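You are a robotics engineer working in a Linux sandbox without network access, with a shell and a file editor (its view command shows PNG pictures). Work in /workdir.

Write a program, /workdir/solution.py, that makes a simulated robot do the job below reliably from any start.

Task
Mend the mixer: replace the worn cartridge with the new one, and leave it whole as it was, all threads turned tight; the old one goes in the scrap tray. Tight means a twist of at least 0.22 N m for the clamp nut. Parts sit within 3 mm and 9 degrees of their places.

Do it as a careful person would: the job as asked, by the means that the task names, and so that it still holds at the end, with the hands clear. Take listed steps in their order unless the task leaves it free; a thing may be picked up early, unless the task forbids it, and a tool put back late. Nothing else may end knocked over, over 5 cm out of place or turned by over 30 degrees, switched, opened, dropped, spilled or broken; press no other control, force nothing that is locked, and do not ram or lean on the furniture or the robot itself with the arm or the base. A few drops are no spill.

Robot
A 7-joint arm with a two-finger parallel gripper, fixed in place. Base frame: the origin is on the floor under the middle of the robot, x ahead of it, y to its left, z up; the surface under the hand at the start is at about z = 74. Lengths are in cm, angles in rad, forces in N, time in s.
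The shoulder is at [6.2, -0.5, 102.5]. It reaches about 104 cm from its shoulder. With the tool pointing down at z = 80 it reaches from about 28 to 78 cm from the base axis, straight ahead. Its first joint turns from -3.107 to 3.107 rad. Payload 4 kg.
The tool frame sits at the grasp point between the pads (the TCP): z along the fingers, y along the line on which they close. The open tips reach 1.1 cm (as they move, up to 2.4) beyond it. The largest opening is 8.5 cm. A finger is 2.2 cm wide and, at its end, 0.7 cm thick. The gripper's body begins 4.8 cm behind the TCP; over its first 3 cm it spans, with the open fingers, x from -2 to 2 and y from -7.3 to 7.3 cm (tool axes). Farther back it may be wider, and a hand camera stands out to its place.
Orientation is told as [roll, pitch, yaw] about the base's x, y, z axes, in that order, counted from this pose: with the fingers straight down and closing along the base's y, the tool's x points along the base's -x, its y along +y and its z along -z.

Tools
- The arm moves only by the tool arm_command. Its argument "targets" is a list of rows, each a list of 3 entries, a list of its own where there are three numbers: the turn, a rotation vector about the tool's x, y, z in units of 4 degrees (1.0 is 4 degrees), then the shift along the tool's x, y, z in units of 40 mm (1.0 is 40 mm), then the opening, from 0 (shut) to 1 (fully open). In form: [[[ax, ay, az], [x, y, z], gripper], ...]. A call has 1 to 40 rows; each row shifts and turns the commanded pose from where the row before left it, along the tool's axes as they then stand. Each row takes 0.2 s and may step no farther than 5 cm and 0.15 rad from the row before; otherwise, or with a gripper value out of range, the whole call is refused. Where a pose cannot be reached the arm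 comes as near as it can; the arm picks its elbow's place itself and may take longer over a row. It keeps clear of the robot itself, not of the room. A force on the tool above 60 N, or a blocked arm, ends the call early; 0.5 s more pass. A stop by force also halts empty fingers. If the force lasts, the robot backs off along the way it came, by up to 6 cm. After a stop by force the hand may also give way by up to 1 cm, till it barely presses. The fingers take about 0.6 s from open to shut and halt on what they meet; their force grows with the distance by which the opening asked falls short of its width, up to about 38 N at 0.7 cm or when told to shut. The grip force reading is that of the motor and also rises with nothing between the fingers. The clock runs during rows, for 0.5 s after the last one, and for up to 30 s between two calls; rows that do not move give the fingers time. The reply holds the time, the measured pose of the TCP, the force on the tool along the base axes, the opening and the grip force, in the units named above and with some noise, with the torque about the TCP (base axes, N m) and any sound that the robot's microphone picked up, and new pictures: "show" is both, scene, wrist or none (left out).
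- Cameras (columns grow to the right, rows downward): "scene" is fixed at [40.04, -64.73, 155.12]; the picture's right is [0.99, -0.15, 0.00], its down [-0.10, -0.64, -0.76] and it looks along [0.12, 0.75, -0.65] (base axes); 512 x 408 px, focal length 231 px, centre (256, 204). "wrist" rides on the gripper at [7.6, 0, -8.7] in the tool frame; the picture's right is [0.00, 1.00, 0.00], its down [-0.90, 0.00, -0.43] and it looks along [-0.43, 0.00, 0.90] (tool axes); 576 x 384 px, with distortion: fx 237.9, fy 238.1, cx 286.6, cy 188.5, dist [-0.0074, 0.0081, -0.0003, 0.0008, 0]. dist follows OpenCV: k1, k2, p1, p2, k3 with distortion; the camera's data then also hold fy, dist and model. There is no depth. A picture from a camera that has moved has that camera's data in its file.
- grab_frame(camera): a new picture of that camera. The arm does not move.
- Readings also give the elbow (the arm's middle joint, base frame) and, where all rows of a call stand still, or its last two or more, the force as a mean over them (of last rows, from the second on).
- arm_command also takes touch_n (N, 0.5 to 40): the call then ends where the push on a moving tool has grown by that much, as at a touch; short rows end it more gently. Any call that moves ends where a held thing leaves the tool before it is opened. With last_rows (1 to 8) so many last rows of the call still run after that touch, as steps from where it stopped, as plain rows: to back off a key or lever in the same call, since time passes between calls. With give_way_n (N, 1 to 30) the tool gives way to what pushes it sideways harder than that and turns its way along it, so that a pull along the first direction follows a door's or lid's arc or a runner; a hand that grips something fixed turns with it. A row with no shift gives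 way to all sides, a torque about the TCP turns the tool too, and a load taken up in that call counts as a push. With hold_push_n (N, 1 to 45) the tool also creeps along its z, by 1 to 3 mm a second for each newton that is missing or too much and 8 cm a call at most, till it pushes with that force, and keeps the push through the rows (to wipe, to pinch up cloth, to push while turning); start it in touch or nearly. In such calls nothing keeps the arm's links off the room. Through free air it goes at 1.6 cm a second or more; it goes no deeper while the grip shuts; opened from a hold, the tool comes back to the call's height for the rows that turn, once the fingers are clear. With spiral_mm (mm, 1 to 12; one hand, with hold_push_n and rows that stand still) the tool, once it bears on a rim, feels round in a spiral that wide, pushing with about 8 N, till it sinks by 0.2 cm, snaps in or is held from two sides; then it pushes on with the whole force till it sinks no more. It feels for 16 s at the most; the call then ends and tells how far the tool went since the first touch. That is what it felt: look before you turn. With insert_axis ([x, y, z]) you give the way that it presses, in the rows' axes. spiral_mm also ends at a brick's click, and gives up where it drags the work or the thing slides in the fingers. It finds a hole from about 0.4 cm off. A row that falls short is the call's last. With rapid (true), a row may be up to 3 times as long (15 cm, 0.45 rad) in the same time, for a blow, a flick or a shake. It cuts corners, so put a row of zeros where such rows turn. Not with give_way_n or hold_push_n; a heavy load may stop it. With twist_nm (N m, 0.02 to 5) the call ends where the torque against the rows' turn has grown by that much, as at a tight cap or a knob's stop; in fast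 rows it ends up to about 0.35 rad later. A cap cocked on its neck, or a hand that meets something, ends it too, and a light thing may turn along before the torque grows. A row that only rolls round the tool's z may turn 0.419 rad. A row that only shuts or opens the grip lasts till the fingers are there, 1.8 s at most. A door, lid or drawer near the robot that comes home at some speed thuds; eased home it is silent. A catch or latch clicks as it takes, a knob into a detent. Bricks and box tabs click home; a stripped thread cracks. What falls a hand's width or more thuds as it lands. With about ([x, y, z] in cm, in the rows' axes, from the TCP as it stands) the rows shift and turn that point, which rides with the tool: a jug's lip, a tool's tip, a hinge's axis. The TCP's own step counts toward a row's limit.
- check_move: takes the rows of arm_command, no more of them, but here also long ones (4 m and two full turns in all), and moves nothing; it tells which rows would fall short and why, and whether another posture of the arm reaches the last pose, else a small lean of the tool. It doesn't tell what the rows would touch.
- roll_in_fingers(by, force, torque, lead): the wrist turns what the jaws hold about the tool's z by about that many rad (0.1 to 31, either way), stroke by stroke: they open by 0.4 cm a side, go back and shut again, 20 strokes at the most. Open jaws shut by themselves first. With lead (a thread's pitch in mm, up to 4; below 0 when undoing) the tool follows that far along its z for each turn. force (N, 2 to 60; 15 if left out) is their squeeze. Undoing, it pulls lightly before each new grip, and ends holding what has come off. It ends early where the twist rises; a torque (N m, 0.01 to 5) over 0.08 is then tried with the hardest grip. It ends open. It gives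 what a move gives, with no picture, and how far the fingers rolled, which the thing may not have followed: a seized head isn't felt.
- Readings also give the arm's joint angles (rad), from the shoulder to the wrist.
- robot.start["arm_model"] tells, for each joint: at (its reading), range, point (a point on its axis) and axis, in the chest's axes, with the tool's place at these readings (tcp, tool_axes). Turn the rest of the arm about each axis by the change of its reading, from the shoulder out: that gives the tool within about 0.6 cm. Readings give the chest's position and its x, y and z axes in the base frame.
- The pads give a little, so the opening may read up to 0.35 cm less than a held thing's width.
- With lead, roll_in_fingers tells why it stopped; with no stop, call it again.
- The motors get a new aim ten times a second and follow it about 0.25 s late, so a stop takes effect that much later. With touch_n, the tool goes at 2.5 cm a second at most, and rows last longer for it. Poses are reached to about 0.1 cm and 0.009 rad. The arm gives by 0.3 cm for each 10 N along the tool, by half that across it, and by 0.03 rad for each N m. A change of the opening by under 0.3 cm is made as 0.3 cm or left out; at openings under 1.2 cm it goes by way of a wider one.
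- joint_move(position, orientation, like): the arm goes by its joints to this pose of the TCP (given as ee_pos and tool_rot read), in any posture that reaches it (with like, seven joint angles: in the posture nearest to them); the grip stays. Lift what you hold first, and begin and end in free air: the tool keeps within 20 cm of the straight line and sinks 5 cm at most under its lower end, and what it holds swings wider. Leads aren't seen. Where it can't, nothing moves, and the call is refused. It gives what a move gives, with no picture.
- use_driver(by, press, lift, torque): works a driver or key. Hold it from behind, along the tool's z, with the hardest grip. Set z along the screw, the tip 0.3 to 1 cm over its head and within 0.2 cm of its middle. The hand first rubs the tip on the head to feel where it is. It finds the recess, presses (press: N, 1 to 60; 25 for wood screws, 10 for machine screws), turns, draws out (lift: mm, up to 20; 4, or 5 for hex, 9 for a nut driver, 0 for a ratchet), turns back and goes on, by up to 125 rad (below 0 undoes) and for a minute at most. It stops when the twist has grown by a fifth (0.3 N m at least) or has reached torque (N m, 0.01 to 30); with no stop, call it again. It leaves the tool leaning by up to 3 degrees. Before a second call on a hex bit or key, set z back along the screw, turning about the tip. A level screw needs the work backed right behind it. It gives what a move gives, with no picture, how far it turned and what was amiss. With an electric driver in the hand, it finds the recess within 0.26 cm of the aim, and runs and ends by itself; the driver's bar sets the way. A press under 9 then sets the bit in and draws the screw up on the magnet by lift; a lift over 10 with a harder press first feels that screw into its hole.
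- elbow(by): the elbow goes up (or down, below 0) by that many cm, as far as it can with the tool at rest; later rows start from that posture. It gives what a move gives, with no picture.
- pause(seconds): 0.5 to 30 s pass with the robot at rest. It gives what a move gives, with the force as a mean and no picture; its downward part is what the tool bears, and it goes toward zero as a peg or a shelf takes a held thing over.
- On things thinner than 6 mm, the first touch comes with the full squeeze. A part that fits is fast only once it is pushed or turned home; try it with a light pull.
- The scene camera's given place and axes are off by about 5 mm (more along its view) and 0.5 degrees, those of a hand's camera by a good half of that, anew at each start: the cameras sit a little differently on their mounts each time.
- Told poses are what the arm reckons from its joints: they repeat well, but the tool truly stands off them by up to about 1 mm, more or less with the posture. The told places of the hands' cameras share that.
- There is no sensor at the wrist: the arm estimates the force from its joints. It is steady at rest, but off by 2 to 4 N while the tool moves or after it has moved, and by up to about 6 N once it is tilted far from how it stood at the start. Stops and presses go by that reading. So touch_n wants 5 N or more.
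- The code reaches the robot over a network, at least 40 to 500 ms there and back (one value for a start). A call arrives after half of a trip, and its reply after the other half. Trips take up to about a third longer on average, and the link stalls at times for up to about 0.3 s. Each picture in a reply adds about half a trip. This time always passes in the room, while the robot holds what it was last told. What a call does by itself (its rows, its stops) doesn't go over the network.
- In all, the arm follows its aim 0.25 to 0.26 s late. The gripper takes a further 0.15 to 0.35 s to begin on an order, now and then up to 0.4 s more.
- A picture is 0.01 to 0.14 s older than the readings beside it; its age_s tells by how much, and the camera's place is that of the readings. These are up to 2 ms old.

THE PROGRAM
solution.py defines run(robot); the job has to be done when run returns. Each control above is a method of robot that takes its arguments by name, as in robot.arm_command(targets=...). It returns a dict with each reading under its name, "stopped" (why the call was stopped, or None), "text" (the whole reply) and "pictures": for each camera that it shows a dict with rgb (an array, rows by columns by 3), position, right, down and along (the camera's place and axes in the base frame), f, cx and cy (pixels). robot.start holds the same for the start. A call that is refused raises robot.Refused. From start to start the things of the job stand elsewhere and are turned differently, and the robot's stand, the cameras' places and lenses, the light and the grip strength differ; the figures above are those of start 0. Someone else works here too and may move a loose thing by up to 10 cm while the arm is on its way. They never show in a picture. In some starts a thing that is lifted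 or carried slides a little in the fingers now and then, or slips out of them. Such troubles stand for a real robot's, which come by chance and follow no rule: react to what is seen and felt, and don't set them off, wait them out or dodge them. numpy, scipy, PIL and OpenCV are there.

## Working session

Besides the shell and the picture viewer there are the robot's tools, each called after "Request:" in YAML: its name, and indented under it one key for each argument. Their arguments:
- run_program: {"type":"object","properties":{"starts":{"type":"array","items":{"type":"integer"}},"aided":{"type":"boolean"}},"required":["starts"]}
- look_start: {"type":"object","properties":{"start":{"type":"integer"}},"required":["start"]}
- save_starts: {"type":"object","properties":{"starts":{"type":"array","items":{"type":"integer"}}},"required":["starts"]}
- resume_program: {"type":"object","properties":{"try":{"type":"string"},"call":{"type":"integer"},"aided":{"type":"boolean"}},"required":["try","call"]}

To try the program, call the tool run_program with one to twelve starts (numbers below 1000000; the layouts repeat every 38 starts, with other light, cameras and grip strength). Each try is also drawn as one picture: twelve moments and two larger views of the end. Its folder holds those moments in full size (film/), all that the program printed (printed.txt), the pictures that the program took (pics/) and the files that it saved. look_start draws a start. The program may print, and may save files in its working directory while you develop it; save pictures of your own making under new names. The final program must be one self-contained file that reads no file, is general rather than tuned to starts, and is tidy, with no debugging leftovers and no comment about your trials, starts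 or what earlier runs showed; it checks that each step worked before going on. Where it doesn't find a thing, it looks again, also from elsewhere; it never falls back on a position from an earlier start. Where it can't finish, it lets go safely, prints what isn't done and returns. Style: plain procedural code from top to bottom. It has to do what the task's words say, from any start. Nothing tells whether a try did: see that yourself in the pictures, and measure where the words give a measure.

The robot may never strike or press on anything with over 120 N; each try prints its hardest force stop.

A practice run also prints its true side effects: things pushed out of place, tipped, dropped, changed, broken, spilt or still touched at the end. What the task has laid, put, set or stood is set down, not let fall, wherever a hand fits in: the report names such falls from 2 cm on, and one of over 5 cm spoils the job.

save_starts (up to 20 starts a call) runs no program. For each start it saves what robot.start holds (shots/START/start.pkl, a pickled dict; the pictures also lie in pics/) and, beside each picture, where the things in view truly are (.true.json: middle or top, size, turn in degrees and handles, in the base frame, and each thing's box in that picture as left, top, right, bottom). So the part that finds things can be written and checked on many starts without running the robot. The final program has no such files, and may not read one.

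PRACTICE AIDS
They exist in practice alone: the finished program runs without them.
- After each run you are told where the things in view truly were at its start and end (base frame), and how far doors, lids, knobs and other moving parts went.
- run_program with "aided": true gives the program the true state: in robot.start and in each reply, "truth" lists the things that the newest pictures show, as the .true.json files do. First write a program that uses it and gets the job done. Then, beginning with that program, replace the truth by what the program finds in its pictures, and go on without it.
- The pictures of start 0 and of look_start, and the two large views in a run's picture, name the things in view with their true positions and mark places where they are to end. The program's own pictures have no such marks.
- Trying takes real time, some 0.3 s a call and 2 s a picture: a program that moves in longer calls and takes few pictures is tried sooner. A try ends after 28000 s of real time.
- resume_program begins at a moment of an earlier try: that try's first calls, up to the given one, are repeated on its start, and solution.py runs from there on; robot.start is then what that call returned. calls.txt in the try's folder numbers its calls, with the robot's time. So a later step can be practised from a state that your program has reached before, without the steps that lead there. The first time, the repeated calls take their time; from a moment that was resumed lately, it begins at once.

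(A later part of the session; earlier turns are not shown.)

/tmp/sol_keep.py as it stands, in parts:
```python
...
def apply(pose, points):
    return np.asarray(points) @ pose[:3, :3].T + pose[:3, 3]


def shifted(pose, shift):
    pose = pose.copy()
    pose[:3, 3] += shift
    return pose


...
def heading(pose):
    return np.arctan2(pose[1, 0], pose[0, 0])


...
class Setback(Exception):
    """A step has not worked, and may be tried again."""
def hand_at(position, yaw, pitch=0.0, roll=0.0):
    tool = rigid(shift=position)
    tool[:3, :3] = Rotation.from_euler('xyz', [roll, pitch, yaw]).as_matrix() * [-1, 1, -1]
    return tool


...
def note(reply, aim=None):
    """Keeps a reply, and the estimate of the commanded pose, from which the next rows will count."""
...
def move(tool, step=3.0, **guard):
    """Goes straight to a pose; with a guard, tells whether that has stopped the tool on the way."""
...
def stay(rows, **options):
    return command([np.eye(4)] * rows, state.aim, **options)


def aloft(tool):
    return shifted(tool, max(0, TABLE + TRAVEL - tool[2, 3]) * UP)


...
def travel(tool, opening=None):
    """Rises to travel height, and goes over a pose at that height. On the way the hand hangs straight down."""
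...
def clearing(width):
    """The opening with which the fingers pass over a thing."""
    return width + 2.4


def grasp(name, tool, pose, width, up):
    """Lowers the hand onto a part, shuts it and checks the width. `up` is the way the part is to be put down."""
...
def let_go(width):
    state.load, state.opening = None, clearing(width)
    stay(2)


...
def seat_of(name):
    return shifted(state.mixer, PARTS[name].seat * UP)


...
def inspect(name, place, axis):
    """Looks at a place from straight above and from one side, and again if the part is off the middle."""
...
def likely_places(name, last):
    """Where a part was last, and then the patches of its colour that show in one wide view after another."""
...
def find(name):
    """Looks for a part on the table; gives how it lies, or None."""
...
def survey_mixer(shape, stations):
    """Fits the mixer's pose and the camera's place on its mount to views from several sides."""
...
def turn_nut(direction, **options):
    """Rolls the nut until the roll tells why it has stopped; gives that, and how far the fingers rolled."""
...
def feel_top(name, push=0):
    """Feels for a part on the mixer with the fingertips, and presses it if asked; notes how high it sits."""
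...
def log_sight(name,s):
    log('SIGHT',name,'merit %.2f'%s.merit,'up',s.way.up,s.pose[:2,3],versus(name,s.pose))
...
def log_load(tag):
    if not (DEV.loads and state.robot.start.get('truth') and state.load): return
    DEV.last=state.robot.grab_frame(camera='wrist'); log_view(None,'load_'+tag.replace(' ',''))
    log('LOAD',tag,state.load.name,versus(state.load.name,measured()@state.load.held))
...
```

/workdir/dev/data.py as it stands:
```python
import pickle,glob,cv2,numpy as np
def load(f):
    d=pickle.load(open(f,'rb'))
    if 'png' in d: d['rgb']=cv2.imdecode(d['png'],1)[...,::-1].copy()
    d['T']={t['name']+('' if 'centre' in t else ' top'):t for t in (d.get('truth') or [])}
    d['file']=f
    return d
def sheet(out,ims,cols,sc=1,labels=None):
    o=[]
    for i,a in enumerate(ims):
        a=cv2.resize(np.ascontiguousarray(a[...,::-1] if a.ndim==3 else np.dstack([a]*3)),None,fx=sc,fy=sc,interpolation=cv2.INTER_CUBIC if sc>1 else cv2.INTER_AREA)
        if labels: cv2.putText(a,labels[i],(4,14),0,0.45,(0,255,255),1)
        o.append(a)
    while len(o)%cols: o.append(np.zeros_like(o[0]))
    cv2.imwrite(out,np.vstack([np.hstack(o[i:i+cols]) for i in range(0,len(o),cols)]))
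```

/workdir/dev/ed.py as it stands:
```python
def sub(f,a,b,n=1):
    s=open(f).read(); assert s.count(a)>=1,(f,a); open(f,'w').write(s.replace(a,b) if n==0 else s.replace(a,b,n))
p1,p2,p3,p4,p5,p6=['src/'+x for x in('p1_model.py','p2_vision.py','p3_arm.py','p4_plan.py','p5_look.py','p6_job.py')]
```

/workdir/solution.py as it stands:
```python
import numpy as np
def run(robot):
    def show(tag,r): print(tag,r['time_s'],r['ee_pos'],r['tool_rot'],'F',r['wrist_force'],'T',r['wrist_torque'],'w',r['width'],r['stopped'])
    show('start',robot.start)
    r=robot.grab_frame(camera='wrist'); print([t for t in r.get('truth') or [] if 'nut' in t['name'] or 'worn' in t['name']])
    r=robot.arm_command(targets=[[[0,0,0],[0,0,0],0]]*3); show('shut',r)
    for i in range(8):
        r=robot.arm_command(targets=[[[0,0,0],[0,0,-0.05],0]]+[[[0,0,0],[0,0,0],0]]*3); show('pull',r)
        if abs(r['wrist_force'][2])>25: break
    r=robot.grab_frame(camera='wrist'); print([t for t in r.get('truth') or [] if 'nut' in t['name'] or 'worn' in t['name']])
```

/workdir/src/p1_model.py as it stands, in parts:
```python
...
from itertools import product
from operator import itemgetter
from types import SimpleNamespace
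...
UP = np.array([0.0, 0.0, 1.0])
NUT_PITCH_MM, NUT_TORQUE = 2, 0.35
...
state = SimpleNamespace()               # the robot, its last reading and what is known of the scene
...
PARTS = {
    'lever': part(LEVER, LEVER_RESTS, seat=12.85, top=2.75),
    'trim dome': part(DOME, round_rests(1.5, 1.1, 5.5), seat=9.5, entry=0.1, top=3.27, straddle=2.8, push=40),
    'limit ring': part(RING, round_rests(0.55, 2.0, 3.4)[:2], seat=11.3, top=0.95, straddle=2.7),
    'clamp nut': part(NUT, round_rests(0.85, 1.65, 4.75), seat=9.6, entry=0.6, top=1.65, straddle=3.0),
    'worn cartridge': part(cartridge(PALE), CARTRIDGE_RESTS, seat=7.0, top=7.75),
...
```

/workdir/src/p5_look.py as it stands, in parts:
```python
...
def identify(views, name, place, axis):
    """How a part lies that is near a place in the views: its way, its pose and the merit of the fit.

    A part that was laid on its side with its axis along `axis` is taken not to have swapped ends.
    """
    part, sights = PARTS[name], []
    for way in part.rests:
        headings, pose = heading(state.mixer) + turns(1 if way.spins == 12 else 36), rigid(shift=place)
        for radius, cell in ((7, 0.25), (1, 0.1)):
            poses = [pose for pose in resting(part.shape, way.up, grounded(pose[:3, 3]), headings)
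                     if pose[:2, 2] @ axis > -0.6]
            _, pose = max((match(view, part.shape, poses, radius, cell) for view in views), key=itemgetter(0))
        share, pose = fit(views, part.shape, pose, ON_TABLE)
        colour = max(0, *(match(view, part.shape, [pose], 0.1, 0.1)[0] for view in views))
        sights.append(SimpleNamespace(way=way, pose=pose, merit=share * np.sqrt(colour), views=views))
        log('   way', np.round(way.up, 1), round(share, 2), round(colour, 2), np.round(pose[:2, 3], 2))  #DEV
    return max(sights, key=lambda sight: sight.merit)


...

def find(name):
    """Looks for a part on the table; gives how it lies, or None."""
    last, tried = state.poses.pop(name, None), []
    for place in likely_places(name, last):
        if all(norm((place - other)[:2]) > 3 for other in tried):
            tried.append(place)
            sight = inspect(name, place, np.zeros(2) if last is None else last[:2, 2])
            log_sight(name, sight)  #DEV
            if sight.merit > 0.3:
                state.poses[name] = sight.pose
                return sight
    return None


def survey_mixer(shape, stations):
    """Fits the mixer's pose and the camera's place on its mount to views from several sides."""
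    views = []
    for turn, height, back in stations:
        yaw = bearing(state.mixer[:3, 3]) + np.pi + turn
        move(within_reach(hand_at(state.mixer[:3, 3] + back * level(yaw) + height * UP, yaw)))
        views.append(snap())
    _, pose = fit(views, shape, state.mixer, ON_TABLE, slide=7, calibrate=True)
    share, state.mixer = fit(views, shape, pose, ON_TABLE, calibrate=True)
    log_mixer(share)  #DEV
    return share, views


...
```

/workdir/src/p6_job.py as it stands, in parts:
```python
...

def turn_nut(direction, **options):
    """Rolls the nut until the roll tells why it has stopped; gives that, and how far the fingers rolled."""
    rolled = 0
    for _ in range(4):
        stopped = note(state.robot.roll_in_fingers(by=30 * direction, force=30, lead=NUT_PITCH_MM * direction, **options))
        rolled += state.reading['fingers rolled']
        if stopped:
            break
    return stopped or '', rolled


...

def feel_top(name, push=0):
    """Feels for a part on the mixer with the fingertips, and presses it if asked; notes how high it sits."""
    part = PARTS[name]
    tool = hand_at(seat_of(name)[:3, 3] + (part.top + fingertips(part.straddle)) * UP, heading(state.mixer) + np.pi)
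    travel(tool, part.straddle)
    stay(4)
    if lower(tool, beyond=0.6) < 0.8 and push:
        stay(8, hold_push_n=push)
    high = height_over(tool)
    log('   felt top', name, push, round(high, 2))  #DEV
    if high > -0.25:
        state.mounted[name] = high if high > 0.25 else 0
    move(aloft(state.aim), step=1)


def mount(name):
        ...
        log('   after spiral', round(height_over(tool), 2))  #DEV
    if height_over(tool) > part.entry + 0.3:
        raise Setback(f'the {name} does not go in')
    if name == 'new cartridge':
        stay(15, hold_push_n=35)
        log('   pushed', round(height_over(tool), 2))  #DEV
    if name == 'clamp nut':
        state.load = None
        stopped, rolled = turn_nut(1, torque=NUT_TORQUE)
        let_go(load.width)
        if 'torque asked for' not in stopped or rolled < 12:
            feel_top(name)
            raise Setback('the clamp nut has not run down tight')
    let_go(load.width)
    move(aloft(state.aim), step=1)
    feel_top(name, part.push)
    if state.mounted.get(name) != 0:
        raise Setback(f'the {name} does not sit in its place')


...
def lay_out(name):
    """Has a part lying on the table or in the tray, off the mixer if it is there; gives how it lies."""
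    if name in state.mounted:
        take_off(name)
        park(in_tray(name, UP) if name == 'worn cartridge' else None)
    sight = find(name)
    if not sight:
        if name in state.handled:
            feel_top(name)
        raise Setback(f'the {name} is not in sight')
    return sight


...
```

```bash
cd /workdir && cp /tmp/sol_keep.py solution.py; dev/L 021_start30 170 | head -24; echo ------; dev/L 021_start24 170 | tail -42 | head -30; echo -----; dev/L 021_start27 170 | tail -32 | head -22
```

```text
SIGHT scrap tray merit 0.61 up [0. 0. 1.] [ 67.56 -16.14] err [-0.14 -0.04  0.  ] yaw err 90.0 true tilt 0
SIGHT new cartridge merit 0.83 up [0. 0. 1.] [ 41.33 -13.51] err [-0.01  0.03 -0.02] yaw err 7.9 true tilt 0
   put down lever -0.05
SIGHT lever merit 0.74 up [0. 0. 1.] [56.46 19.01] err [-0.06 -0.06 -0.09] yaw err 1.3 true tilt 0
DROP trim dome [-0.  -0.  19.6] w 6.67
SETBACK the trim dome was let go (test)
SIGHT trim dome merit 0.10 up [1. 0. 0.] [78.47  1.82] err [14.34 -2.42 -8.56] yaw err -175.4 true tilt 0
SIGHT trim dome merit 0.22 up [1. 0. 0.] [79.89 -3.23] err [15.75 -7.22 -8.56] yaw err 179.5 true tilt 0
SIGHT trim dome merit 0.05 up [1. 0. 0.] [18.43 51.14] err [-43.78  45.53  -8.56] yaw err -88.9 true tilt 0
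SIGHT trim dome merit 0.30 up [1. 0. 0.] [79.63 36.3 ] err [17.11 30.66 -8.56] yaw err -91.3 true tilt 0
SETBACK the fingers have missed the limit ring
   felt top limit ring 0 0.77
SETBACK the limit ring is not in sight
SETBACK the fingers have missed the limit ring
   felt top limit ring 0 0.77
SETBACK the limit ring is not in sight
SETBACK the fingers have missed the limit ring
   felt top limit ring 0 0.78
SETBACK the limit ring is not in sight
SETBACK the fingers have missed the limit ring
   felt top limit ring 0 0.77
SETBACK the limit ring is not in sight
SETBACK the fingers have missed the limit ring
   felt top limit ring 0 0.78
------
SETBACK the lever is not in sight
SIGHT lever merit 0.25 up [-0.08  0.   -1.  ] [85.2  -9.13] err [  1.32 -27.99  -0.2 ] yaw err -89.4 true tilt 90
SIGHT lever merit 0.22 up [ 0.13 -0.99  0.  ] [84.37 -7.56] err [  3.1  -31.05   0.01] yaw err 178.9 true tilt 90
SIGHT lever merit 0.24 up [ 0.13 -0.99  0.  ] [85.19 -7.78] err [  3.93 -31.25   0.01] yaw err 179.4 true tilt 90
SIGHT lever merit 0.17 up [0. 0. 1.] [22.77 63.78] err [-60.99  39.37   0.11] yaw err 93.9 true tilt 90
SIGHT lever merit 0.16 up [0.45 0.   0.89] [24.16 -4.09] err [-59.18 -28.92  -0.43] yaw err 101.3 true tilt 90
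SIGHT lever merit 0.18 up [-0.08  0.   -1.  ] [24.69 16.32] err [-58.92  -8.21  -0.2 ] yaw err 97.0 true tilt 90
SIGHT lever merit 0.18 up [0.13 0.99 0.  ] [10.79 67.86] err [-70.24  47.54   0.01] yaw err 174.5 true tilt 90
SIGHT lever merit 0.22 up [0.13 0.99 0.  ] [22.22 69.27] err [-58.72  48.74   0.01] yaw err 170.4 true tilt 90
   felt top lever 0 -0.6
SETBACK the lever is not in sight
SIGHT lever merit 0.23 up [0. 0. 1.] [85.95  8.43] err [  1.47 -15.92   0.11] yaw err 78.6 true tilt 90
SIGHT lever merit 0.25 up [ 0.13 -0.99  0.  ] [85.15 -7.8 ] err [  3.94 -31.2    0.01] yaw err -179.1 true tilt 90
SIGHT lever merit 0.23 up [ 0.13 -0.99  0.  ] [85.16 -7.72] err [  3.9  -31.2    0.01] yaw err 179.3 true tilt 90
SIGHT lever merit 0.27 up [0.13 0.99 0.  ] [86.23 19.09] err [ 0.51 -0.    0.01] yaw err -86.4 true tilt 90
SIGHT lever merit 0.17 up [0. 0. 1.] [24.68 -3.61] err [-59.05 -28.01   0.11] yaw err 94.7 true tilt 90
SIGHT lever merit 0.12 up [-0.08  0.   -1.  ] [24.19 10.56] err [-58.67 -13.78  -0.2 ] yaw err 112.5 true tilt 90
SIGHT lever merit 0.16 up [0.13 0.99 0.  ] [23.66 27.82] err [-58.82   3.28   0.01] yaw err 85.4 true tilt 90
   felt top lever 0 -0.67
SETBACK the lever is not in sight
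SIGHT lever merit 0.26 up [ 0.13 -0.99  0.  ] [85.11 -7.74] err [  3.89 -31.16   0.01] yaw err -179.5 true tilt 90
SIGHT lever merit 0.28 up [-0.08  0.   -1.  ] [85.06 -9.2 ] err [  1.25 -28.06  -0.2 ] yaw err -90.8 true tilt 90
SIGHT lever merit 0.13 up [0.13 0.99 0.  ] [20.43 68.84] err [-61.59  44.58   0.01] yaw err 95.1 true tilt 90
SIGHT lever merit 0.19 up [-0.08  0.   -1.  ] [24.53 28.23] err [-59.05   3.7   -0.2 ] yaw err 97.5 true tilt 90
SIGHT lever merit 0.24 up [ 0.13 -0.99  0.  ] [85.12 -7.83] err [  3.91 -31.23   0.01] yaw err -179.2 true tilt 90
SIGHT lever merit 0.17 up [-0.08  0.   -1.  ] [24.57 11.66] err [-58.91 -12.85  -0.2 ] yaw err 99.4 true tilt 90
   felt top lever 0 -0.55
SETBACK the lever is not in sight
SIGHT lever merit 0.28 up [0.13 0.99 0.  ] [86.33 -9.08] err [  1.09 -27.89   0.01] yaw err -96.4 true tilt 90
SIGHT lever merit 0.25 up [ 0.13 -0.99  0.  ] [85.11 -7.83] err [  3.87 -31.27   0.01] yaw err 179.9 true tilt 90
-----
SIGHT clamp nut merit 0.93 up [0. 0. 1.] [44.47 23.08] err [-0.03  0.08 -0.07] yaw err -180.0 true tilt 0
SIGHT scrap tray merit 0.74 up [0. 0. 1.] [ 60.36 -16.01] err [-0.14 -0.01  0.  ] yaw err 90.2 true tilt 0
DROP worn cartridge [ -2.1 -30.   19.4] w 2.17
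SETBACK the worn cartridge was let go (test)
SIGHT scrap tray merit 0.54 up [0. 0. 1.] [ 60.22 -16.74] err [-0.18 -0.04  0.  ] yaw err 90.3 true tilt 0
SIGHT worn cartridge merit 0.62 up [1. 0. 0.] [ 57.91 -16.44] err [-0.17 -0.11 -0.8 ] yaw err -70.3 true tilt 76
SIGHT new cartridge merit 0.84 up [0. 0. 1.] [60.89  0.56] err [-0.03  0.04 -0.03] yaw err 0.8 true tilt 0
PLAN new cartridge [60.89  0.56 81.85  4.15  0.    0.  ] -> [62.48 14.02 88.85  1.57 -0.    0.  ]
DROP new cartridge [ -1.6 -13.4  15.6] w 2.17
SETBACK the new cartridge was let go (test)
SIGHT new cartridge merit 0.69 up [1. 0. 0.] [62.45  1.12] err [-0.03 -0.1   0.  ] yaw err -20.8 true tilt 90
PLAN new cartridge [64.32  1.46 77.15  3.32  0.    0.  ] -> [61.12 -1.93 77.15  2.62 -0.   -0.  ]
   put down new cartridge -0.01
SIGHT new cartridge merit 0.66 up [1. 0. 0.] [59.44 -1.13] err [-0.1  -0.06 -0.  ] yaw err -142.1 true tilt 90
PLAN new cartridge [61.58 -2.36 77.03  2.62 -0.42  0.  ] -> [64.84 30.13 76.47  2.09  1.15  0.  ]
   put down new cartridge 0.11
SIGHT new cartridge merit 0.82 up [0. 0. 1.] [65.53 28.95] err [-0.04 -0.   -0.03] yaw err 1.6 true tilt 0
PLAN new cartridge [65.53 28.95 81.85  4.5   0.    0.  ] -> [62.48 14.02 88.85  3.14 -0.   -0.  ]
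DROP new cartridge [ 0.7  2.9 19.5] w 2.17
SETBACK the new cartridge was let go (test)
SIGHT new cartridge merit 0.67 up [1. 0. 0.] [57.67 23.74] err [0.15 0.01 0.1 ] yaw err 170.8 true tilt 90
SETBACK the hand cannot get at the new cartridge
```

```bash
cd /workdir && grep -n "MIXER" runs/021_start30/log.txt | cut -c1-200; grep -h "MIXER" runs/02[01]_*/log.txt | awk '{print $3}' | paste -sd' '; dev/L 021_start24 170 | grep -n -m1 -B6 -A14 "slipped"; grep -n -B3 -A3 "lever has slipped" runs/021_start24/log.txt | cut -c1-250
```

```text
23:MIXER share 0.62 [62.46  3.98] err (array([-0.04, -0.02]), np.float64(-0.1)) mount [-0.12 -0.04  0.13] [0.05 0.28 0.7 ]
156:MIXER share 0.44 [62.47  3.99] err (array([ 0.02, -0.01]), np.float64(-0.0)) mount [ 0.43 -0.12 -0.02] [0.11 0.5  0.77]
0.70 0.82 0.65 0.80 0.75 0.85 0.76 0.86 0.69 0.81 0.72 0.84 0.74 0.85 0.63 0.78 0.48 0.70 0.46 0.70 0.67 0.81 0.76 0.87 0.75 0.83 0.63 0.79 0.78 0.87 0.79 0.84 0.55 0.77 0.78 0.88 0.71 0.84 0.79 0.85 0.66 0.80 0.62 0.44 0.73 0.84 0.78 0.87
1-SIGHT scrap tray merit 0.66 up [0. 0. 1.] [ 65.4  -31.04] err [-0.1  -0.04  0.  ] yaw err 90.1 true tilt 0
2-SIGHT new cartridge merit 0.82 up [0. 0. 1.] [ 61.3  -17.13] err [ 0.02 -0.03 -0.02] yaw err 0.3 true tilt 0
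3:SETBACK the lever has slipped
4-SIGHT lever merit 0.23 up [-0.08  0.   -1.  ] [84.17 -9.06] err [  2.97 -24.83  -0.2 ] yaw err -167.6 true tilt 90
5-SIGHT lever merit 0.30 up [0.13 0.99 0.  ] [85.13 12.07] err [ 0.37 -0.14  0.01] yaw err -86.4 true tilt 90
6-DROP trim dome [ 0.   0.1 14.6] w 6.67
7-SETBACK the trim dome was let go (test)
8-SIGHT trim dome merit 0.13 up [-0. -0. -1.] [83.6   7.73] err [16.1   8.73 -9.66] yaw err 179.9 true tilt 0
9-SIGHT trim dome merit 0.19 up [0. 0. 1.] [85.6  -8.54] err [18.1  -7.54 -9.66] yaw err -0.1 true tilt 0
10-SIGHT trim dome merit 0.17 up [1. 0. 0.] [26.29 27.43] err [-42.85  28.45  -8.56] yaw err -177.8 true tilt 0
11-SIGHT trim dome merit 0.18 up [0. 0. 1.] [85.82 -8.61] err [18.32 -7.61 -9.66] yaw err 0.1 true tilt 0
12-SIGHT trim dome merit 0.10 up [-0. -0. -1.] [24.32 16.6 ] err [-43.18  17.6   -9.66] yaw err 179.9 true tilt 0
13-   felt top trim dome 0 0.25
14-SETBACK the trim dome is not in sight
15-   put down trim dome -0.16
16-SIGHT trim dome merit 0.84 up [0. 0. 1.] [61.5  14.08] err [-0.   -0.02 -0.06] yaw err -0.3 true tilt 0
17-   put down limit ring 0.08
44-      . take_off<lay_out t 63.9 p [67.47, -1.07, 93.53] [-0.002, 0.002, 3.142] F [0.4, 0.4, -0.4] w 4.0 j [-0.1  0.8 -0.1  1.   0.1  1.4 -0. ]  
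45-      . travel<put_down t 65.5 p [62.49, 11.59, 93.46] [0.002, 0.006, -3.142] F [-0.3, 0.3, 1.7] w 2.83 j [ 0.1  0.7 -0.1  1.2  0.1  1.3 -0.3] stopped in row 6: the held thing left the tool; the commanded pose is  ['heard: thud']
46-      . travel<put_down t 69.2 p [62.5, 11.62, 93.42] [0.0, 0.003, 3.14] F [-0.7, -1.2, 2.4] w 0.0 j [ 0.1  0.7 -0.1  1.2  0.1  1.3 -0.3]  
47:SETBACK the lever has slipped
48-      . travel<look_from t 71.3 p [56.09, -0.81, 108.04] [0.0, 0.201, 3.128] F [-1.0, -1.2, 1.6] w 8.53 j [-0.1  0.3 -0.1  1.4  0.1  1.2 -0. ]  
49-      . picture 16 look_from-likely_places
50-      . travel<look_from t 73.4 p [42.14, -0.63, 108.02] [0.002, 0.202, 3.126] F [-1.1, -0.5, 1.3] w 8.53 j [-0.2 -0.  -0.1  1.8 -0.   1.2  0. ]  
```

View /workdir/runs/021_start24/film.png

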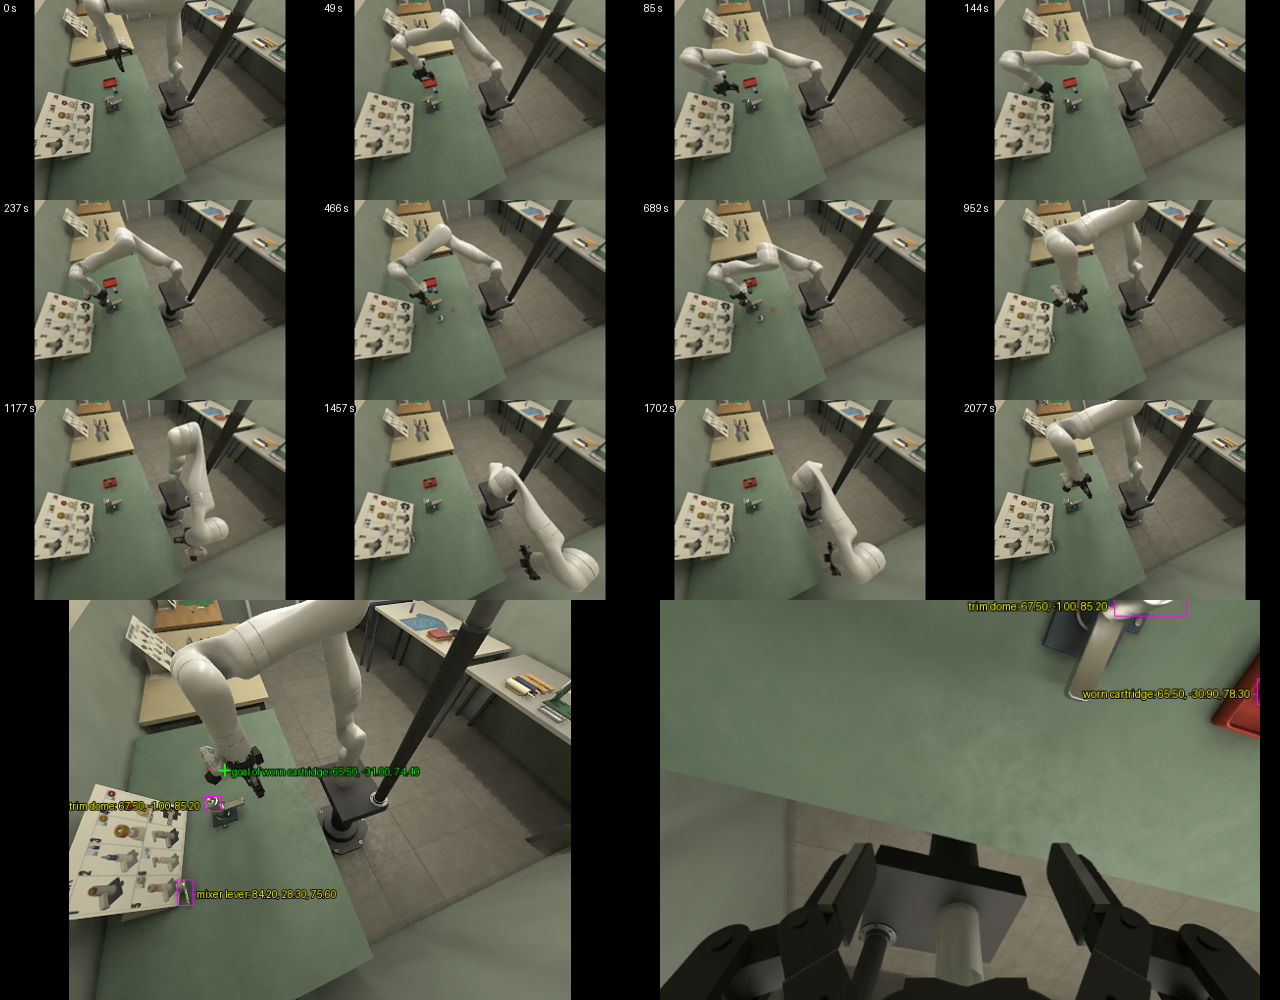

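```bash
cd /workdir && for f in runs/0*/log.txt; do if grep -q "has slipped\|left the tool" $f; then echo "== $f"; grep -m2 "left the tool\|heard: thud" $f | grep "left the tool" | cut -c1-130; grep -A40 -m1 "has slipped" $f | grep -m2 "^SIGHT\|^SETBACK" | cut -c1-130;  grep -A400 -m1 "has slipped" $f | grep "^SIGHT" | awk '$0~/merit 0.[3-9]/' | head -1 | cut -c1-130; tail -1 $(dirname $f)/printed.txt | cut -c1-100; fi; done; ls runs | wc -l
```

```text
== runs/015_start25/log.txt
stand new cartridge [49.1, -48.0, 77.9] 127.0 0
== runs/017_start0/log.txt
      . press_home<mount t 701.7 p [67.47, 14.05, 89.2] [0.002, 0.003, -3.139] F [1.1, 2.6, 4.1] w 2.77 j [ 0.2  0.9 -0.   1.   0.
The mixer is mended.
== runs/017_start25/log.txt
      . press_home<mount t 707.7 p [39.88, -55.5, 90.27] [-0.002, -0.004, 2.354] F [-0.7, -1.1, -0.1] w 2.81 j [-1.   0.9  0.2  0.
The mixer is mended.
== runs/018_start1/log.txt
      . travel<put_down t 202.7 p [60.07, 3.65, 93.53] [-0.002, 0.002, 3.136] F [0.8, 3.7, 0.3] w 0.0 j [-0.   0.6 -0.2  1.3  0.1 
SETBACK the trim dome has slipped
SIGHT trim dome merit 0.12 up [1. 0. 0.] [ 62.66 -11.36] err [22.66 -6.71  1.04] yaw err 59.1 true tilt 0
SIGHT limit ring merit 0.90 up [0. 0. 1.] [73.88 -6.96] err [ 0.08  0.04 -0.02] yaw err 1.1 true tilt 0
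[('lever', True, 0), ('trim dome', False, 2), ('limit ring', True, 0), ('clamp nut', True, 0), ('wor
== runs/018_start3/log.txt
      . travel<put_down t 99.8 p [67.97, -0.57, 84.54] [0.0, 0.778, -1.33] F [3.4, 2.1, -2.2] w 0.24 j [-0.5  1.4 -0.8  0.5  0.1  
      . travel<put_down t 185.2 p [52.7, 23.91, 93.59] [1.052, -0.199, -2.973] F [1.4, 0.7, 2.8] w 0.0 j [ 0.8  1.2 -0.1  0.8  0.8
SETBACK the lever has slipped
SIGHT lever merit 0.79 up [-0.08  0.   -1.  ] [67.36  0.52] err [0.01 0.02 0.1 ] yaw err -179.7 true tilt 175
SIGHT lever merit 0.79 up [-0.08  0.   -1.  ] [67.36  0.52] err [0.01 0.02 0.1 ] yaw err -179.7 true tilt 175
<run_path>.Setback: the arm does not get to its aim
== runs/019_start1/log.txt
      . press_home<mount t 740.5 p [67.69, 9.09, 89.21] [0.0, 0.003, -3.14] F [1.1, 0.5, 3.8] w 2.52 j [ 0.2  0.9  0.   1.  -0.   
      . travel<mount t 768.0 p [61.64, 24.15, 87.06] [0.0, 0.002, -3.126] F [2.1, 2.2, -1.1] w 0.0 j [ 0.4  0.9  0.   1.1 -0.   1.
SETBACK the lever has slipped
SIGHT lever merit 0.74 up [0. 0. 1.] [62.59 21.05] err [ 0.1   0.06 -0.1 ] yaw err 0.8 true tilt 0
SIGHT lever merit 0.74 up [0. 0. 1.] [62.59 21.05] err [ 0.1   0.06 -0.1 ] yaw err 0.8 true tilt 0
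The mixer is mended.
== runs/019_start12/log.txt
      . press_home<mount t 724.4 p [72.56, -0.87, 89.27] [0.0, 0.003, -3.141] F [0.4, 0.4, 0.8] w 2.08 j [-0.   1.   0.   0.7 -0. 
The mixer is mended.
== runs/019_start2/log.txt
      . press_home<mount t 692.7 p [67.58, 8.98, 89.24] [0.002, 0.003, -3.14] F [0.0, -3.0, 1.1] w 2.52 j [ 0.1  0.9  0.   1.  -0.
The mixer is mended.
== runs/019_start20/log.txt
      . press_home<mount t 781.4 p [19.01, -57.46, 89.25] [0.0, 0.0, 1.573] F [0.6, -0.5, 3.2] w 2.85 j [-1.2  0.8  0.3  1.2 -0.2 
The mixer is mended.
== runs/019_start21/log.txt
      . lower<put_down t 199.0 p [59.51, 31.02, 80.87] [-0.005, 0.001, -3.138] F [0.1, -0.3, -0.7] w 1.32 j [ 0.5  0.9 -0.   1.1 -
      . press_home<mount t 812.6 p [62.48, 3.98, 89.21] [-0.004, -0.003, 3.14] F [-1.2, 0.2, 1.1] w 1.79 j [ 0.   0.7 -0.   1.3  0
SETBACK the limit ring has slipped
SIGHT limit ring merit 0.92 up [0. 0. 1.] [59.5  31.15] err [-0.1  -0.05 -0.02] yaw err -18.0 true tilt 0
SIGHT limit ring merit 0.92 up [0. 0. 1.] [59.5  31.15] err [-0.1  -0.05 -0.02] yaw err -18.0 true tilt 0
The mixer is mended.
== runs/019_start3/log.txt
      . press_home<mount t 672.6 p [62.53, 9.08, 90.6] [0.004, -0.002, -3.14] F [2.4, -0.3, -1.9] w 2.79 j [ 0.2  0.7  0.   1.2 -0
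The mixer is mended.
== runs/019_start33/log.txt
      . press_home<mount t 753.0 p [67.52, 4.13, 90.4] [-0.002, -0.001, -3.137] F [0.6, -2.3, -0.3] w 2.41 j [ 0.1  0.8  0.   1.  
The mixer is mended.
== runs/019_start35/log.txt
      . press_home<mount t 726.9 p [72.49, -1.05, 90.25] [0.0, 0.001, 3.14] F [0.3, 0.6, -0.7] w 2.79 j [-0.   1.   0.   0.7 -0.  
The mixer is mended.
== runs/019_start5/log.txt
      . press_home<mount t 671.0 p [62.46, 18.94, 90.85] [-0.002, -0.005, -3.14] F [0.7, 3.8, 2.2] w 2.77 j [ 0.3  0.8  0.   1.1 -
The mixer is mended.
== runs/019_start6/log.txt
      . press_home<mount t 692.5 p [62.55, 4.06, 89.21] [0.0, 0.003, -3.138] F [-2.0, -1.5, 2.9] w 2.8 j [ 0.1  0.7 -0.   1.3  0. 
The mixer is mended.
== runs/020_start10/log.txt
      . travel<mount t 693.7 p [69.54, 19.02, 93.56] [-0.003, 0.002, 2.096] F [0.3, -0.2, 1.1] w 0.0 j [ 0.4  1.   0.3  0.7 -0.3  
SETBACK the new cartridge has slipped
SIGHT new cartridge merit 0.82 up [0. 0. 1.] [69.44 18.96] err [ 0.12  0.03 -0.02] yaw err -0.2 true tilt 0
SIGHT new cartridge merit 0.82 up [0. 0. 1.] [69.44 18.96] err [ 0.12  0.03 -0.02] yaw err -0.2 true tilt 0
The mixer is mended.
== runs/020_start11/log.txt
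The mixer is mended.
== runs/020_start13/log.txt
      . lower<put_down t 582.6 p [42.59, 23.04, 86.18] [0.0, -0.007, -3.14] F [1.0, 0.2, 2.0] w 2.31 j [ 0.4  0.5 -0.2  1.8  0.1  
SETBACK the new cartridge has slipped
SIGHT new cartridge merit 0.84 up [0. 0. 1.] [47.27 22.78] err [ 0.01  0.02 -0.02] yaw err -0.5 true tilt 0
SIGHT new cartridge merit 0.84 up [0. 0. 1.] [47.27 22.78] err [ 0.01  0.02 -0.02] yaw err -0.5 true tilt 0
Not done: fit the lever.
== runs/020_start14/log.txt
The mixer is mended.
== runs/020_start15/log.txt
      . press_home<mount t 673.4 p [67.52, 3.95, 90.4] [0.0, -0.007, 3.141] F [-0.6, 1.0, -0.5] w 2.76 j [ 0.1  0.9  0.   1.  -0. 
The mixer is mended.
== runs/020_start16/log.txt
      . press_home<mount t 929.0 p [67.49, 19.01, 90.48] [0.0, 0.0, -3.14] F [1.6, 1.0, -1.1] w 2.84 j [ 0.3  0.9 -0.   0.8  0.   
The mixer is mended.
== runs/020_start18/log.txt
Not done: scrap the worn cartridge, fit the new cartridge, tighten the clamp nut, fit the limit ring
== runs/020_start22/log.txt
Not done: fit the lever.
== runs/020_start7/log.txt
      . press_home<mount t 780.5 p [72.55, 4.19, 89.31] [0.0, 0.002, -3.14] F [-1.4, 0.8, 3.0] w 1.84 j [ 0.1  1.   0.   0.7 -0.  
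The mixer is mended.
== runs/020_start8/log.txt
SETBACK the clamp nut has slipped
SIGHT clamp nut merit 0.93 up [0. 0. 1.] [69.4  -7.95] err [-0.   -0.05 -0.07] yaw err -108.5 true tilt 0
SIGHT clamp nut merit 0.93 up [0. 0. 1.] [69.4  -7.95] err [-0.   -0.05 -0.07] yaw err -108.5 true tilt 0
The mixer is mended.
== runs/020_start9/log.txt
      . grasp<pick_up t 589.3 p [57.75, -15.49, 79.6] [-0.407, -0.186, -2.543] F [1.7, -1.9, 2.2] w 0.0 j [-0.4  1.1 -0.1  0.8 -0.
Not done: scrap the worn cartridge, fit the new cartridge, tighten the clamp nut, fit the limit ring
== runs/021_start17/log.txt
The mixer is mended.
== runs/021_start18/log.txt
      . travel<put_down t 167.8 p [62.52, 24.21, 93.54] [0.002, 0.0, 3.14] F [0.7, -1.2, 0.8] w 0.41 j [ 0.4  0.8 -0.   1.   0.   
      . feel_top<mount t 756.1 p [62.51, 4.03, 89.18] [0.0, -0.002, 3.138] F [0.8, 0.4, 1.9] w 2.84 j [ 0.1  0.7 -0.   1.3  0.   1
SETBACK the limit ring has slipped
SIGHT limit ring merit 0.92 up [0. 0. 1.] [62.03 19.02] err [-0.07  0.02 -0.02] yaw err -39.9 true tilt 0
SIGHT limit ring merit 0.92 up [0. 0. 1.] [62.03 19.02] err [-0.07  0.02 -0.02] yaw err -39.9 true tilt 0
The mixer is mended.
== runs/021_start19/log.txt
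      . feel_top<mount t 762.6 p [67.51, 3.9, 90.35] [0.0, 0.001, -3.138] F [-0.9, 0.9, -3.0] w 2.51 j [ 0.   0.8 -0.1  1.   0.1  
The mixer is mended.
== runs/021_start23/log.txt
The mixer is mended.
== runs/021_start24/log.txt
      . travel<put_down t 65.5 p [62.49, 11.59, 93.46] [0.002, 0.006, -3.142] F [-0.3, 0.3, 1.7] w 2.83 j [ 0.1  0.7 -0.1  1.2  0.
      . feel_top<mount t 859.8 p [67.43, -1.05, 90.58] [-0.002, 0.0, -3.141] F [-0.1, 0.1, 0.2] w 2.83 j [-0.   0.8 -0.   1.   0. 
SETBACK the lever has slipped
SIGHT lever merit 0.23 up [-0.08  0.   -1.  ] [84.17 -9.06] err [  2.97 -24.83  -0.2 ] yaw err -167.6 true tilt 90
SIGHT lever merit 0.30 up [0.13 0.99 0.  ] [85.13 12.07] err [ 0.37 -0.14  0.01] yaw err -86.4 true tilt 90
Not done: fit the lever.
== runs/021_start29/log.txt
The mixer is mended.
== runs/021_start31/log.txt
      . feel_top<mount t 676.6 p [62.52, 14.07, 89.27] [-0.002, 0.007, 3.137] F [-2.2, 0.0, 3.6] w 2.52 j [ 0.2  0.8  0.   1.2 -0.
The mixer is mended.
== runs/021_start9/log.txt
The mixer is mended.
84
```

```bash
cd /workdir && cat > solution.py <<'EOF'
import numpy as np
def run(robot):
    def show(tag,r): print(tag,r['time_s'],r['ee_pos'],r['tool_rot'],'F',r['wrist_force'],'w',r['width'],r.get('fingers rolled'),r.get('strokes'),r['stopped'])
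    show('start',robot.start)
    if robot.start['time_s']<250:
        r=robot.roll_in_fingers(by=-3,force=30,lead=-2); show('loosen',r)
    for i in range(3):
        r=robot.roll_in_fingers(by=-30,force=30,lead=-2,torque=0.35); show('roll',r)
        if r['stopped']: break
    r=robot.arm_command(targets=[[[0,0,0],[0,0,0],0]]*2); show('shut',r)
    r=robot.arm_command(targets=[[[0,0,0],[0,0,-0.0625],0]]*8,touch_n=12); show('pull',r)
    r=robot.grab_frame(camera='wrist'); print([t for t in r.get('truth') or [] if 'nut' in t['name'] or 'worn' in t['name']])
EOF
```

```text
(no output)
```

Request:
resume_program:
  try: "021_start26"
  call: 107
  aided: true

```text
start 26: the program ran to its end; ended at 381 s after 4 calls; force stops 0; side effects: mx nut is still touched; picture: runs/023_start26/film.png
truly, at the start (base frame, cm): new cartridge middle [63.1, 4.8, 77.9], turned -141.0 degrees; mixer lever middle [69.7, 9.0, 88.6], turned -90.0 degrees; trim dome middle [72.5, 9.0, 85.2], turned -90.0 degrees; scrap tray top [73.4, -15.8, 74.4], turned 143.0 degrees
truly, at the end (base frame, cm): new cartridge middle [63.1, 4.8, 77.9], turned -141.0 degrees; limit ring middle [54.5, -3.1, 74.5], turned -90.0 degrees; mixer lever middle [57.9, 21.1, 75.8], turned -90.0 degrees; clamp nut middle [72.5, 9.0, 87.0], turned 90.0 degrees; trim dome middle [67.0, -6.2, 75.7], turned -89.0 degrees; worn cartridge middle [72.6, 9.0, 84.9], turned -90.0 degrees; scrap tray top [73.4, -15.8, 74.4], turned 143.0 degrees; mixer leaflet middle [100.3, 11.7, 87.3], turned -77.0 degrees; scrap tray middle [73.4, -15.8, 75.5], turned 143.0 degrees
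start 362.8 [72.49, 9.0, 86.78] [0.0, -0.007, -2.822] F [1.0, 0.6, -1.4] w 7.07 None None None
roll 375.9 [72.49, 8.99, 86.79] [0.0, -0.007, -2.653] F [1.9, 1.8, -3.2] w 7.07 -0.035 2 the twist at the wrist rose to the torque asked for
shut 378.1 [72.49, 8.99, 86.8] [0.0, -0.005, -2.653] F [1.9, 1.9, -3.1] w 4.77 None None None
pull 380.4 [72.47, 9.02, 88.83] [0.0, -0.005, -2.653] F [1.0, 0.6, -2.0] w 4.77 None None None
[{'name': 'clamp nut', 'centre': [72.5, 9.0, 87.0], 'size': [4.8, 4.8, 1.7], 'yaw': 90.0, 'tilt': 0, 'foot_top_z': [86.2, 87.9]}, {'name': 'worn cartridge', 'centre': [72.6, 9.0, 84.9], 'size': [3.5, 3.8, 7.8], 'yaw': -90.0, 'tilt': 0, 'foot_top_z': [81.0, 88.8]}]
```

Request:
resume_program:
  try: "021_start26"
  call: 104
  aided: true

```text
start 26: the program ran to its end; ended at 340 s after 6 calls; force stops 0; side effects: mx nut is still touched; picture: runs/024_start26/film.png
truly, at the start (base frame, cm): new cartridge middle [63.1, 4.8, 77.9], turned -141.0 degrees; mixer lever middle [69.7, 9.0, 88.6], turned -90.0 degrees; trim dome middle [72.5, 9.0, 85.2], turned -90.0 degrees; scrap tray top [73.4, -15.8, 74.4], turned 143.0 degrees
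truly, at the end (base frame, cm): new cartridge middle [63.1, 4.8, 77.9], turned -141.0 degrees; limit ring middle [54.5, -3.1, 74.5], turned -90.0 degrees; mixer lever middle [57.9, 21.1, 75.8], turned -90.0 degrees; clamp nut middle [72.5, 9.0, 87.6], turned 81.0 degrees; trim dome middle [67.0, -6.2, 75.7], turned -89.0 degrees; worn cartridge middle [72.6, 9.0, 84.9], turned -90.0 degrees; scrap tray top [73.4, -15.8, 74.4], turned 143.0 degrees; mixer leaflet middle [100.3, 11.7, 87.3], turned -77.0 degrees; scrap tray middle [73.4, -15.8, 75.5], turned 143.0 degrees
start 214.5 [72.47, 8.99, 86.06] [-0.003, -0.004, 3.136] F [-1.0, -1.6, -2.0] w 4.81 None None None
loosen 225.8 [72.55, 9.02, 86.15] [-0.025, 0.007, -0.148] F [1.0, 0.1, -1.8] w 7.07 -3.002 2 None
roll 299.1 [72.51, 9.0, 86.58] [0.002, 0.007, 0.028] F [2.1, 0.2, -1.5] w 7.07 -12.741 5 None
roll 335.8 [72.58, 8.96, 87.26] [-0.005, 0.005, -0.15] F [0.3, -0.2, -2.7] w 4.81 -6.109 3 it has come off its thread and is still held
shut 336.9 [72.57, 8.96, 87.25] [-0.005, 0.005, -0.15] F [0.2, -0.3, -2.6] w 4.81 None None None
pull 339.3 [72.57, 9.04, 89.27] [-0.005, 0.005, -0.15] F [-1.3, 1.6, -3.8] w 4.81 None None None
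[{'name': 'clamp nut', 'centre': [72.5, 9.0, 87.6], 'size': [4.8, 4.8, 1.7], 'yaw': 81.0, 'tilt': 1, 'foot_top_z': [86.7, 88.5]}, {'name': 'worn cartridge', 'centre': [72.6, 9.0, 84.9], 'size': [3.5, 3.8, 7.8], 'yaw': -90.0, 'tilt': 0, 'foot_top_z': [81.0, 88.8]}]
```

```bash
cd /workdir && python - <<'EOF'
exec(open('dev/ed.py').read())
s=open(p6).read()
a=s.index('def turn_nut('); b=s.index('def feel_top(')
s=s[:a]+'''def roll(angle, **options):
    return note(state.robot.roll_in_fingers(by=angle, force=30, lead=float(np.sign(angle)) * NUT_PITCH_MM, **options))


def run_nut(direction):
    """Rolls the nut along its thread until the roll stops; gives why it has, and how far the fingers rolled."""
    rolled = 0
    for _ in range(4):
        stopped = roll(30 * direction, torque=NUT_TORQUE)
        rolled += state.reading['fingers rolled']
        if stopped:
            break
    return stopped or '', rolled


def unscrew(tight):
    """Breaks the gripped nut loose, runs it up its thread and tries it with a light pull."""
    load, state.load = state.load, None
    if tight:
        roll(-3)
    run_nut(-1)
    stay(2)
    state.load = load
    if move(shifted(state.aim, 2 * UP), step=0.25, touch_n=12):
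        let_go(load.width)
        raise Setback('the clamp nut has not come off its thread')


def take_off(name):
    """Takes a part off the mixer and lifts it clear."""
    way, high = PARTS[name].rests[0], state.mounted.pop(name)
    pose = shifted(seat_of(name), high * UP)
    tool = hand_at(apply(pose, way.centre) + way.depth * UP, heading(state.mixer) + np.pi)
    travel(tool, clearing(way.width))
    grasp(name, tool, pose, way.width, UP)
    if name == 'clamp nut':
        unscrew(tight=high < 0.5)
    log_load('taken')  #DEV
    move(aloft(state.aim), step=0.25)


'''+s[b:]
open(p6,'w').write(s)
sub(p6,'''turn_nut(1, torque=NUT_TORQUE)''','run_nut(1)')
sub(p6,'''            feel_top(name)
            raise Setback('the clamp nut has not run down tight')''','''            raise Setback('the clamp nut has not run down tight')''')
sub(p6,'''    if name in state.mounted:
        take_off(name)''','''    if name in state.handled - {*state.mounted, *state.poses}:
        feel_top(name)                  # a part that is lost may have stayed on the mixer
    if name in state.mounted:
        take_off(name)''')
sub(p6,'''        if name in state.handled:
            feel_top(name)
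        raise''','''        raise''')
s=open(p5).read()
a=s.index('def find(name'); b=s.index('def survey_mixer(')
s=s[:a]+'''def find(name):
    """Looks for a part on the table until it shows plainly; gives the best sight of it, or None."""
    last, tried, best = state.poses.pop(name, None), [], SimpleNamespace(merit=0)
    for place in likely_places(name, last):
        if all(norm((place - other)[:2]) > 3 for other in tried):
            tried.append(place)
            sight = inspect(name, place, np.zeros(2) if last is None else last[:2, 2])
            log_sight(name, sight)  #DEV
            best = max(best, sight, key=attrgetter('merit'))
            if best.merit > 0.4:
                break
    if best.merit < 0.3:
        return None
    state.poses[name] = best.pose
    return best


'''+s[b:]
open(p5,'w').write(s)
sub(p5,"max(sights, key=lambda sight: sight.merit)","max(sights, key=attrgetter('merit'))")
sub(p1,"from operator import itemgetter","from operator import attrgetter, itemgetter")
EOF
cat dev/off.py dev/plan1.py; ls runs/021_start27/*.pkl | tail -5
```

```text
import glob,sys,numpy as np,cv2
sys.path.insert(0,'dev')
from data import load as dload, sheet
exec(''.join(l for f in sorted(glob.glob('src/p*.py')) for l in open(f) if '#DEV' not in l))
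np.set_printoptions(precision=2,suppress=True,linewidth=200)
PAL=np.uint8([(60,140,60),(70,70,110),(230,230,230),(220,40,40),(220,170,30),(40,80,230),(0,0,0),(255,0,255),(0,0,0)])
def pic(run,n): return dload(glob.glob(f'runs/{run}/{n:03d}_*.pkl')[0])
def restore(d):
    state.mount=d['mount']; state.mixer=d['mixer']; state.poses=dict(d['poses']); state.failed=[]
    state.load=d['load'] and SimpleNamespace(**d['load']); state.reading=d
    state.bare=np.ones((241,241),bool)
def relook(d,name):
    global snap
    restore(d); snap=lambda: prepared(d)
    return look(name)
def draw(view,shape,pose,im=None,col=(255,255,0)):
    im=view['rgb'].copy() if im is None else im
    pts,_=outline(view,shape,pose)
    if len(pts):
        for x,y in np.round(project(view,apply(pose,pts))).astype(int):
            if 0<=x<im.shape[1] and 0<=y<im.shape[0]: im[y,x]=col
    return im
# offline: can every way of lying be brought upright?
import glob,numpy as np,time,sys
exec(''.join(l for f in sorted(glob.glob('src/p*.py')) for l in open(f) if '#DEV' not in l))
rng=np.random.default_rng(int(sys.argv[1])); 
def setup():
    state.mixer=rigid(shift=(rng.choice([62.5,67.5,72.5]),rng.choice([-1,4,9,14,19]),74)); state.failed=[]
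    g=table_grid(state.mixer[:3,3],MAP_HALF,MAP_CELL)
    state.bare=(g[...,0]>38)&(g[...,0]<state.mixer[0,3]+16)&(abs(g[...,1]-state.mixer[1,3])<45)
    state.poses={'scrap tray':shifted(state.mixer,(-2,-30,0)),'new cartridge':shifted(state.mixer,(-6,-18,0))}
res={}
got=[]
def pick_up(name,sight,tool,pose,goal): got.append((tool,pose,goal))
def put_down(goal): pass
for name in PARTS:
  if name in('scrap tray','worn cartridge'): continue
  for wi,way in enumerate(PARTS[name].rests):
    out=[];t0=time.time()
    for k in range(int(sys.argv[2])):
        setup(); state.poses.pop(name,None)
        H=height_map()
        while 1:
            place=state.mixer[:3,3]+[rng.uniform(-25,8),rng.uniform(-22,22),0]
            pose=resting(PARTS[name].shape,way.up,place,[rng.uniform(0,6.28)])[0]
            if read_map(H,apply(pose,corners_of(PARTS[name].shape))).max()==0: break
        pushed=0; w=way; n=0; r='L'; p0=pose
        for n in range(7):
            sight=SimpleNamespace(way=w,pose=pose); state.poses[name]=pose
            c=plan_onward(name,w,pose)
            if c and w.then is None: r=str(n)+'p'*pushed; break
            c=c or plan_shift(name,w,pose)
            if not c:
                path=plan_push(name,pose)
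                if path: pose=shifted(pose,4*unit(path[-1][:3,3]-path[0][:3,3])); pushed+=1; continue
                r='X'
                if len(sys.argv)>3: print(name,wi,n,np.round(pose[:2,3]-state.mixer[:2,3],1),round(reach_of(pose[:3,3])),np.round(pose[:3,:3]@w.across,1))
                break
            goal=c.goal
            cands=[(x,goal) for x in PARTS[name].rests]
            w=max(PARTS[name].rests,key=lambda x:x.up@goal[2,:3])
            if name=='lever' and goal[2,2]>0.8: w=PARTS[name].rests[0]
            fix=Rotation.align_vectors([UP],[goal[:3,:3]@w.up])[0].as_rotvec()
            pose=rigid(fix,goal[:3,3])@shifted(goal,-goal[:3,3]); pose[2,3]+=74-apply(pose,corners_of(PARTS[name].shape))[:,2].min()
        out.append(r)
    print(name,np.round(way.up,1),''.join(out),'%.1fs'%((time.time()-t0)/len(out)),flush=True)
runs/021_start27/068_look_from-inspect.pkl
runs/021_start27/069_look_from-inspect.pkl
runs/021_start27/070_look_from-inspect.pkl
runs/021_start27/071_look_from-inspect.pkl
runs/021_start27/072_look_from-inspect.pkl
```

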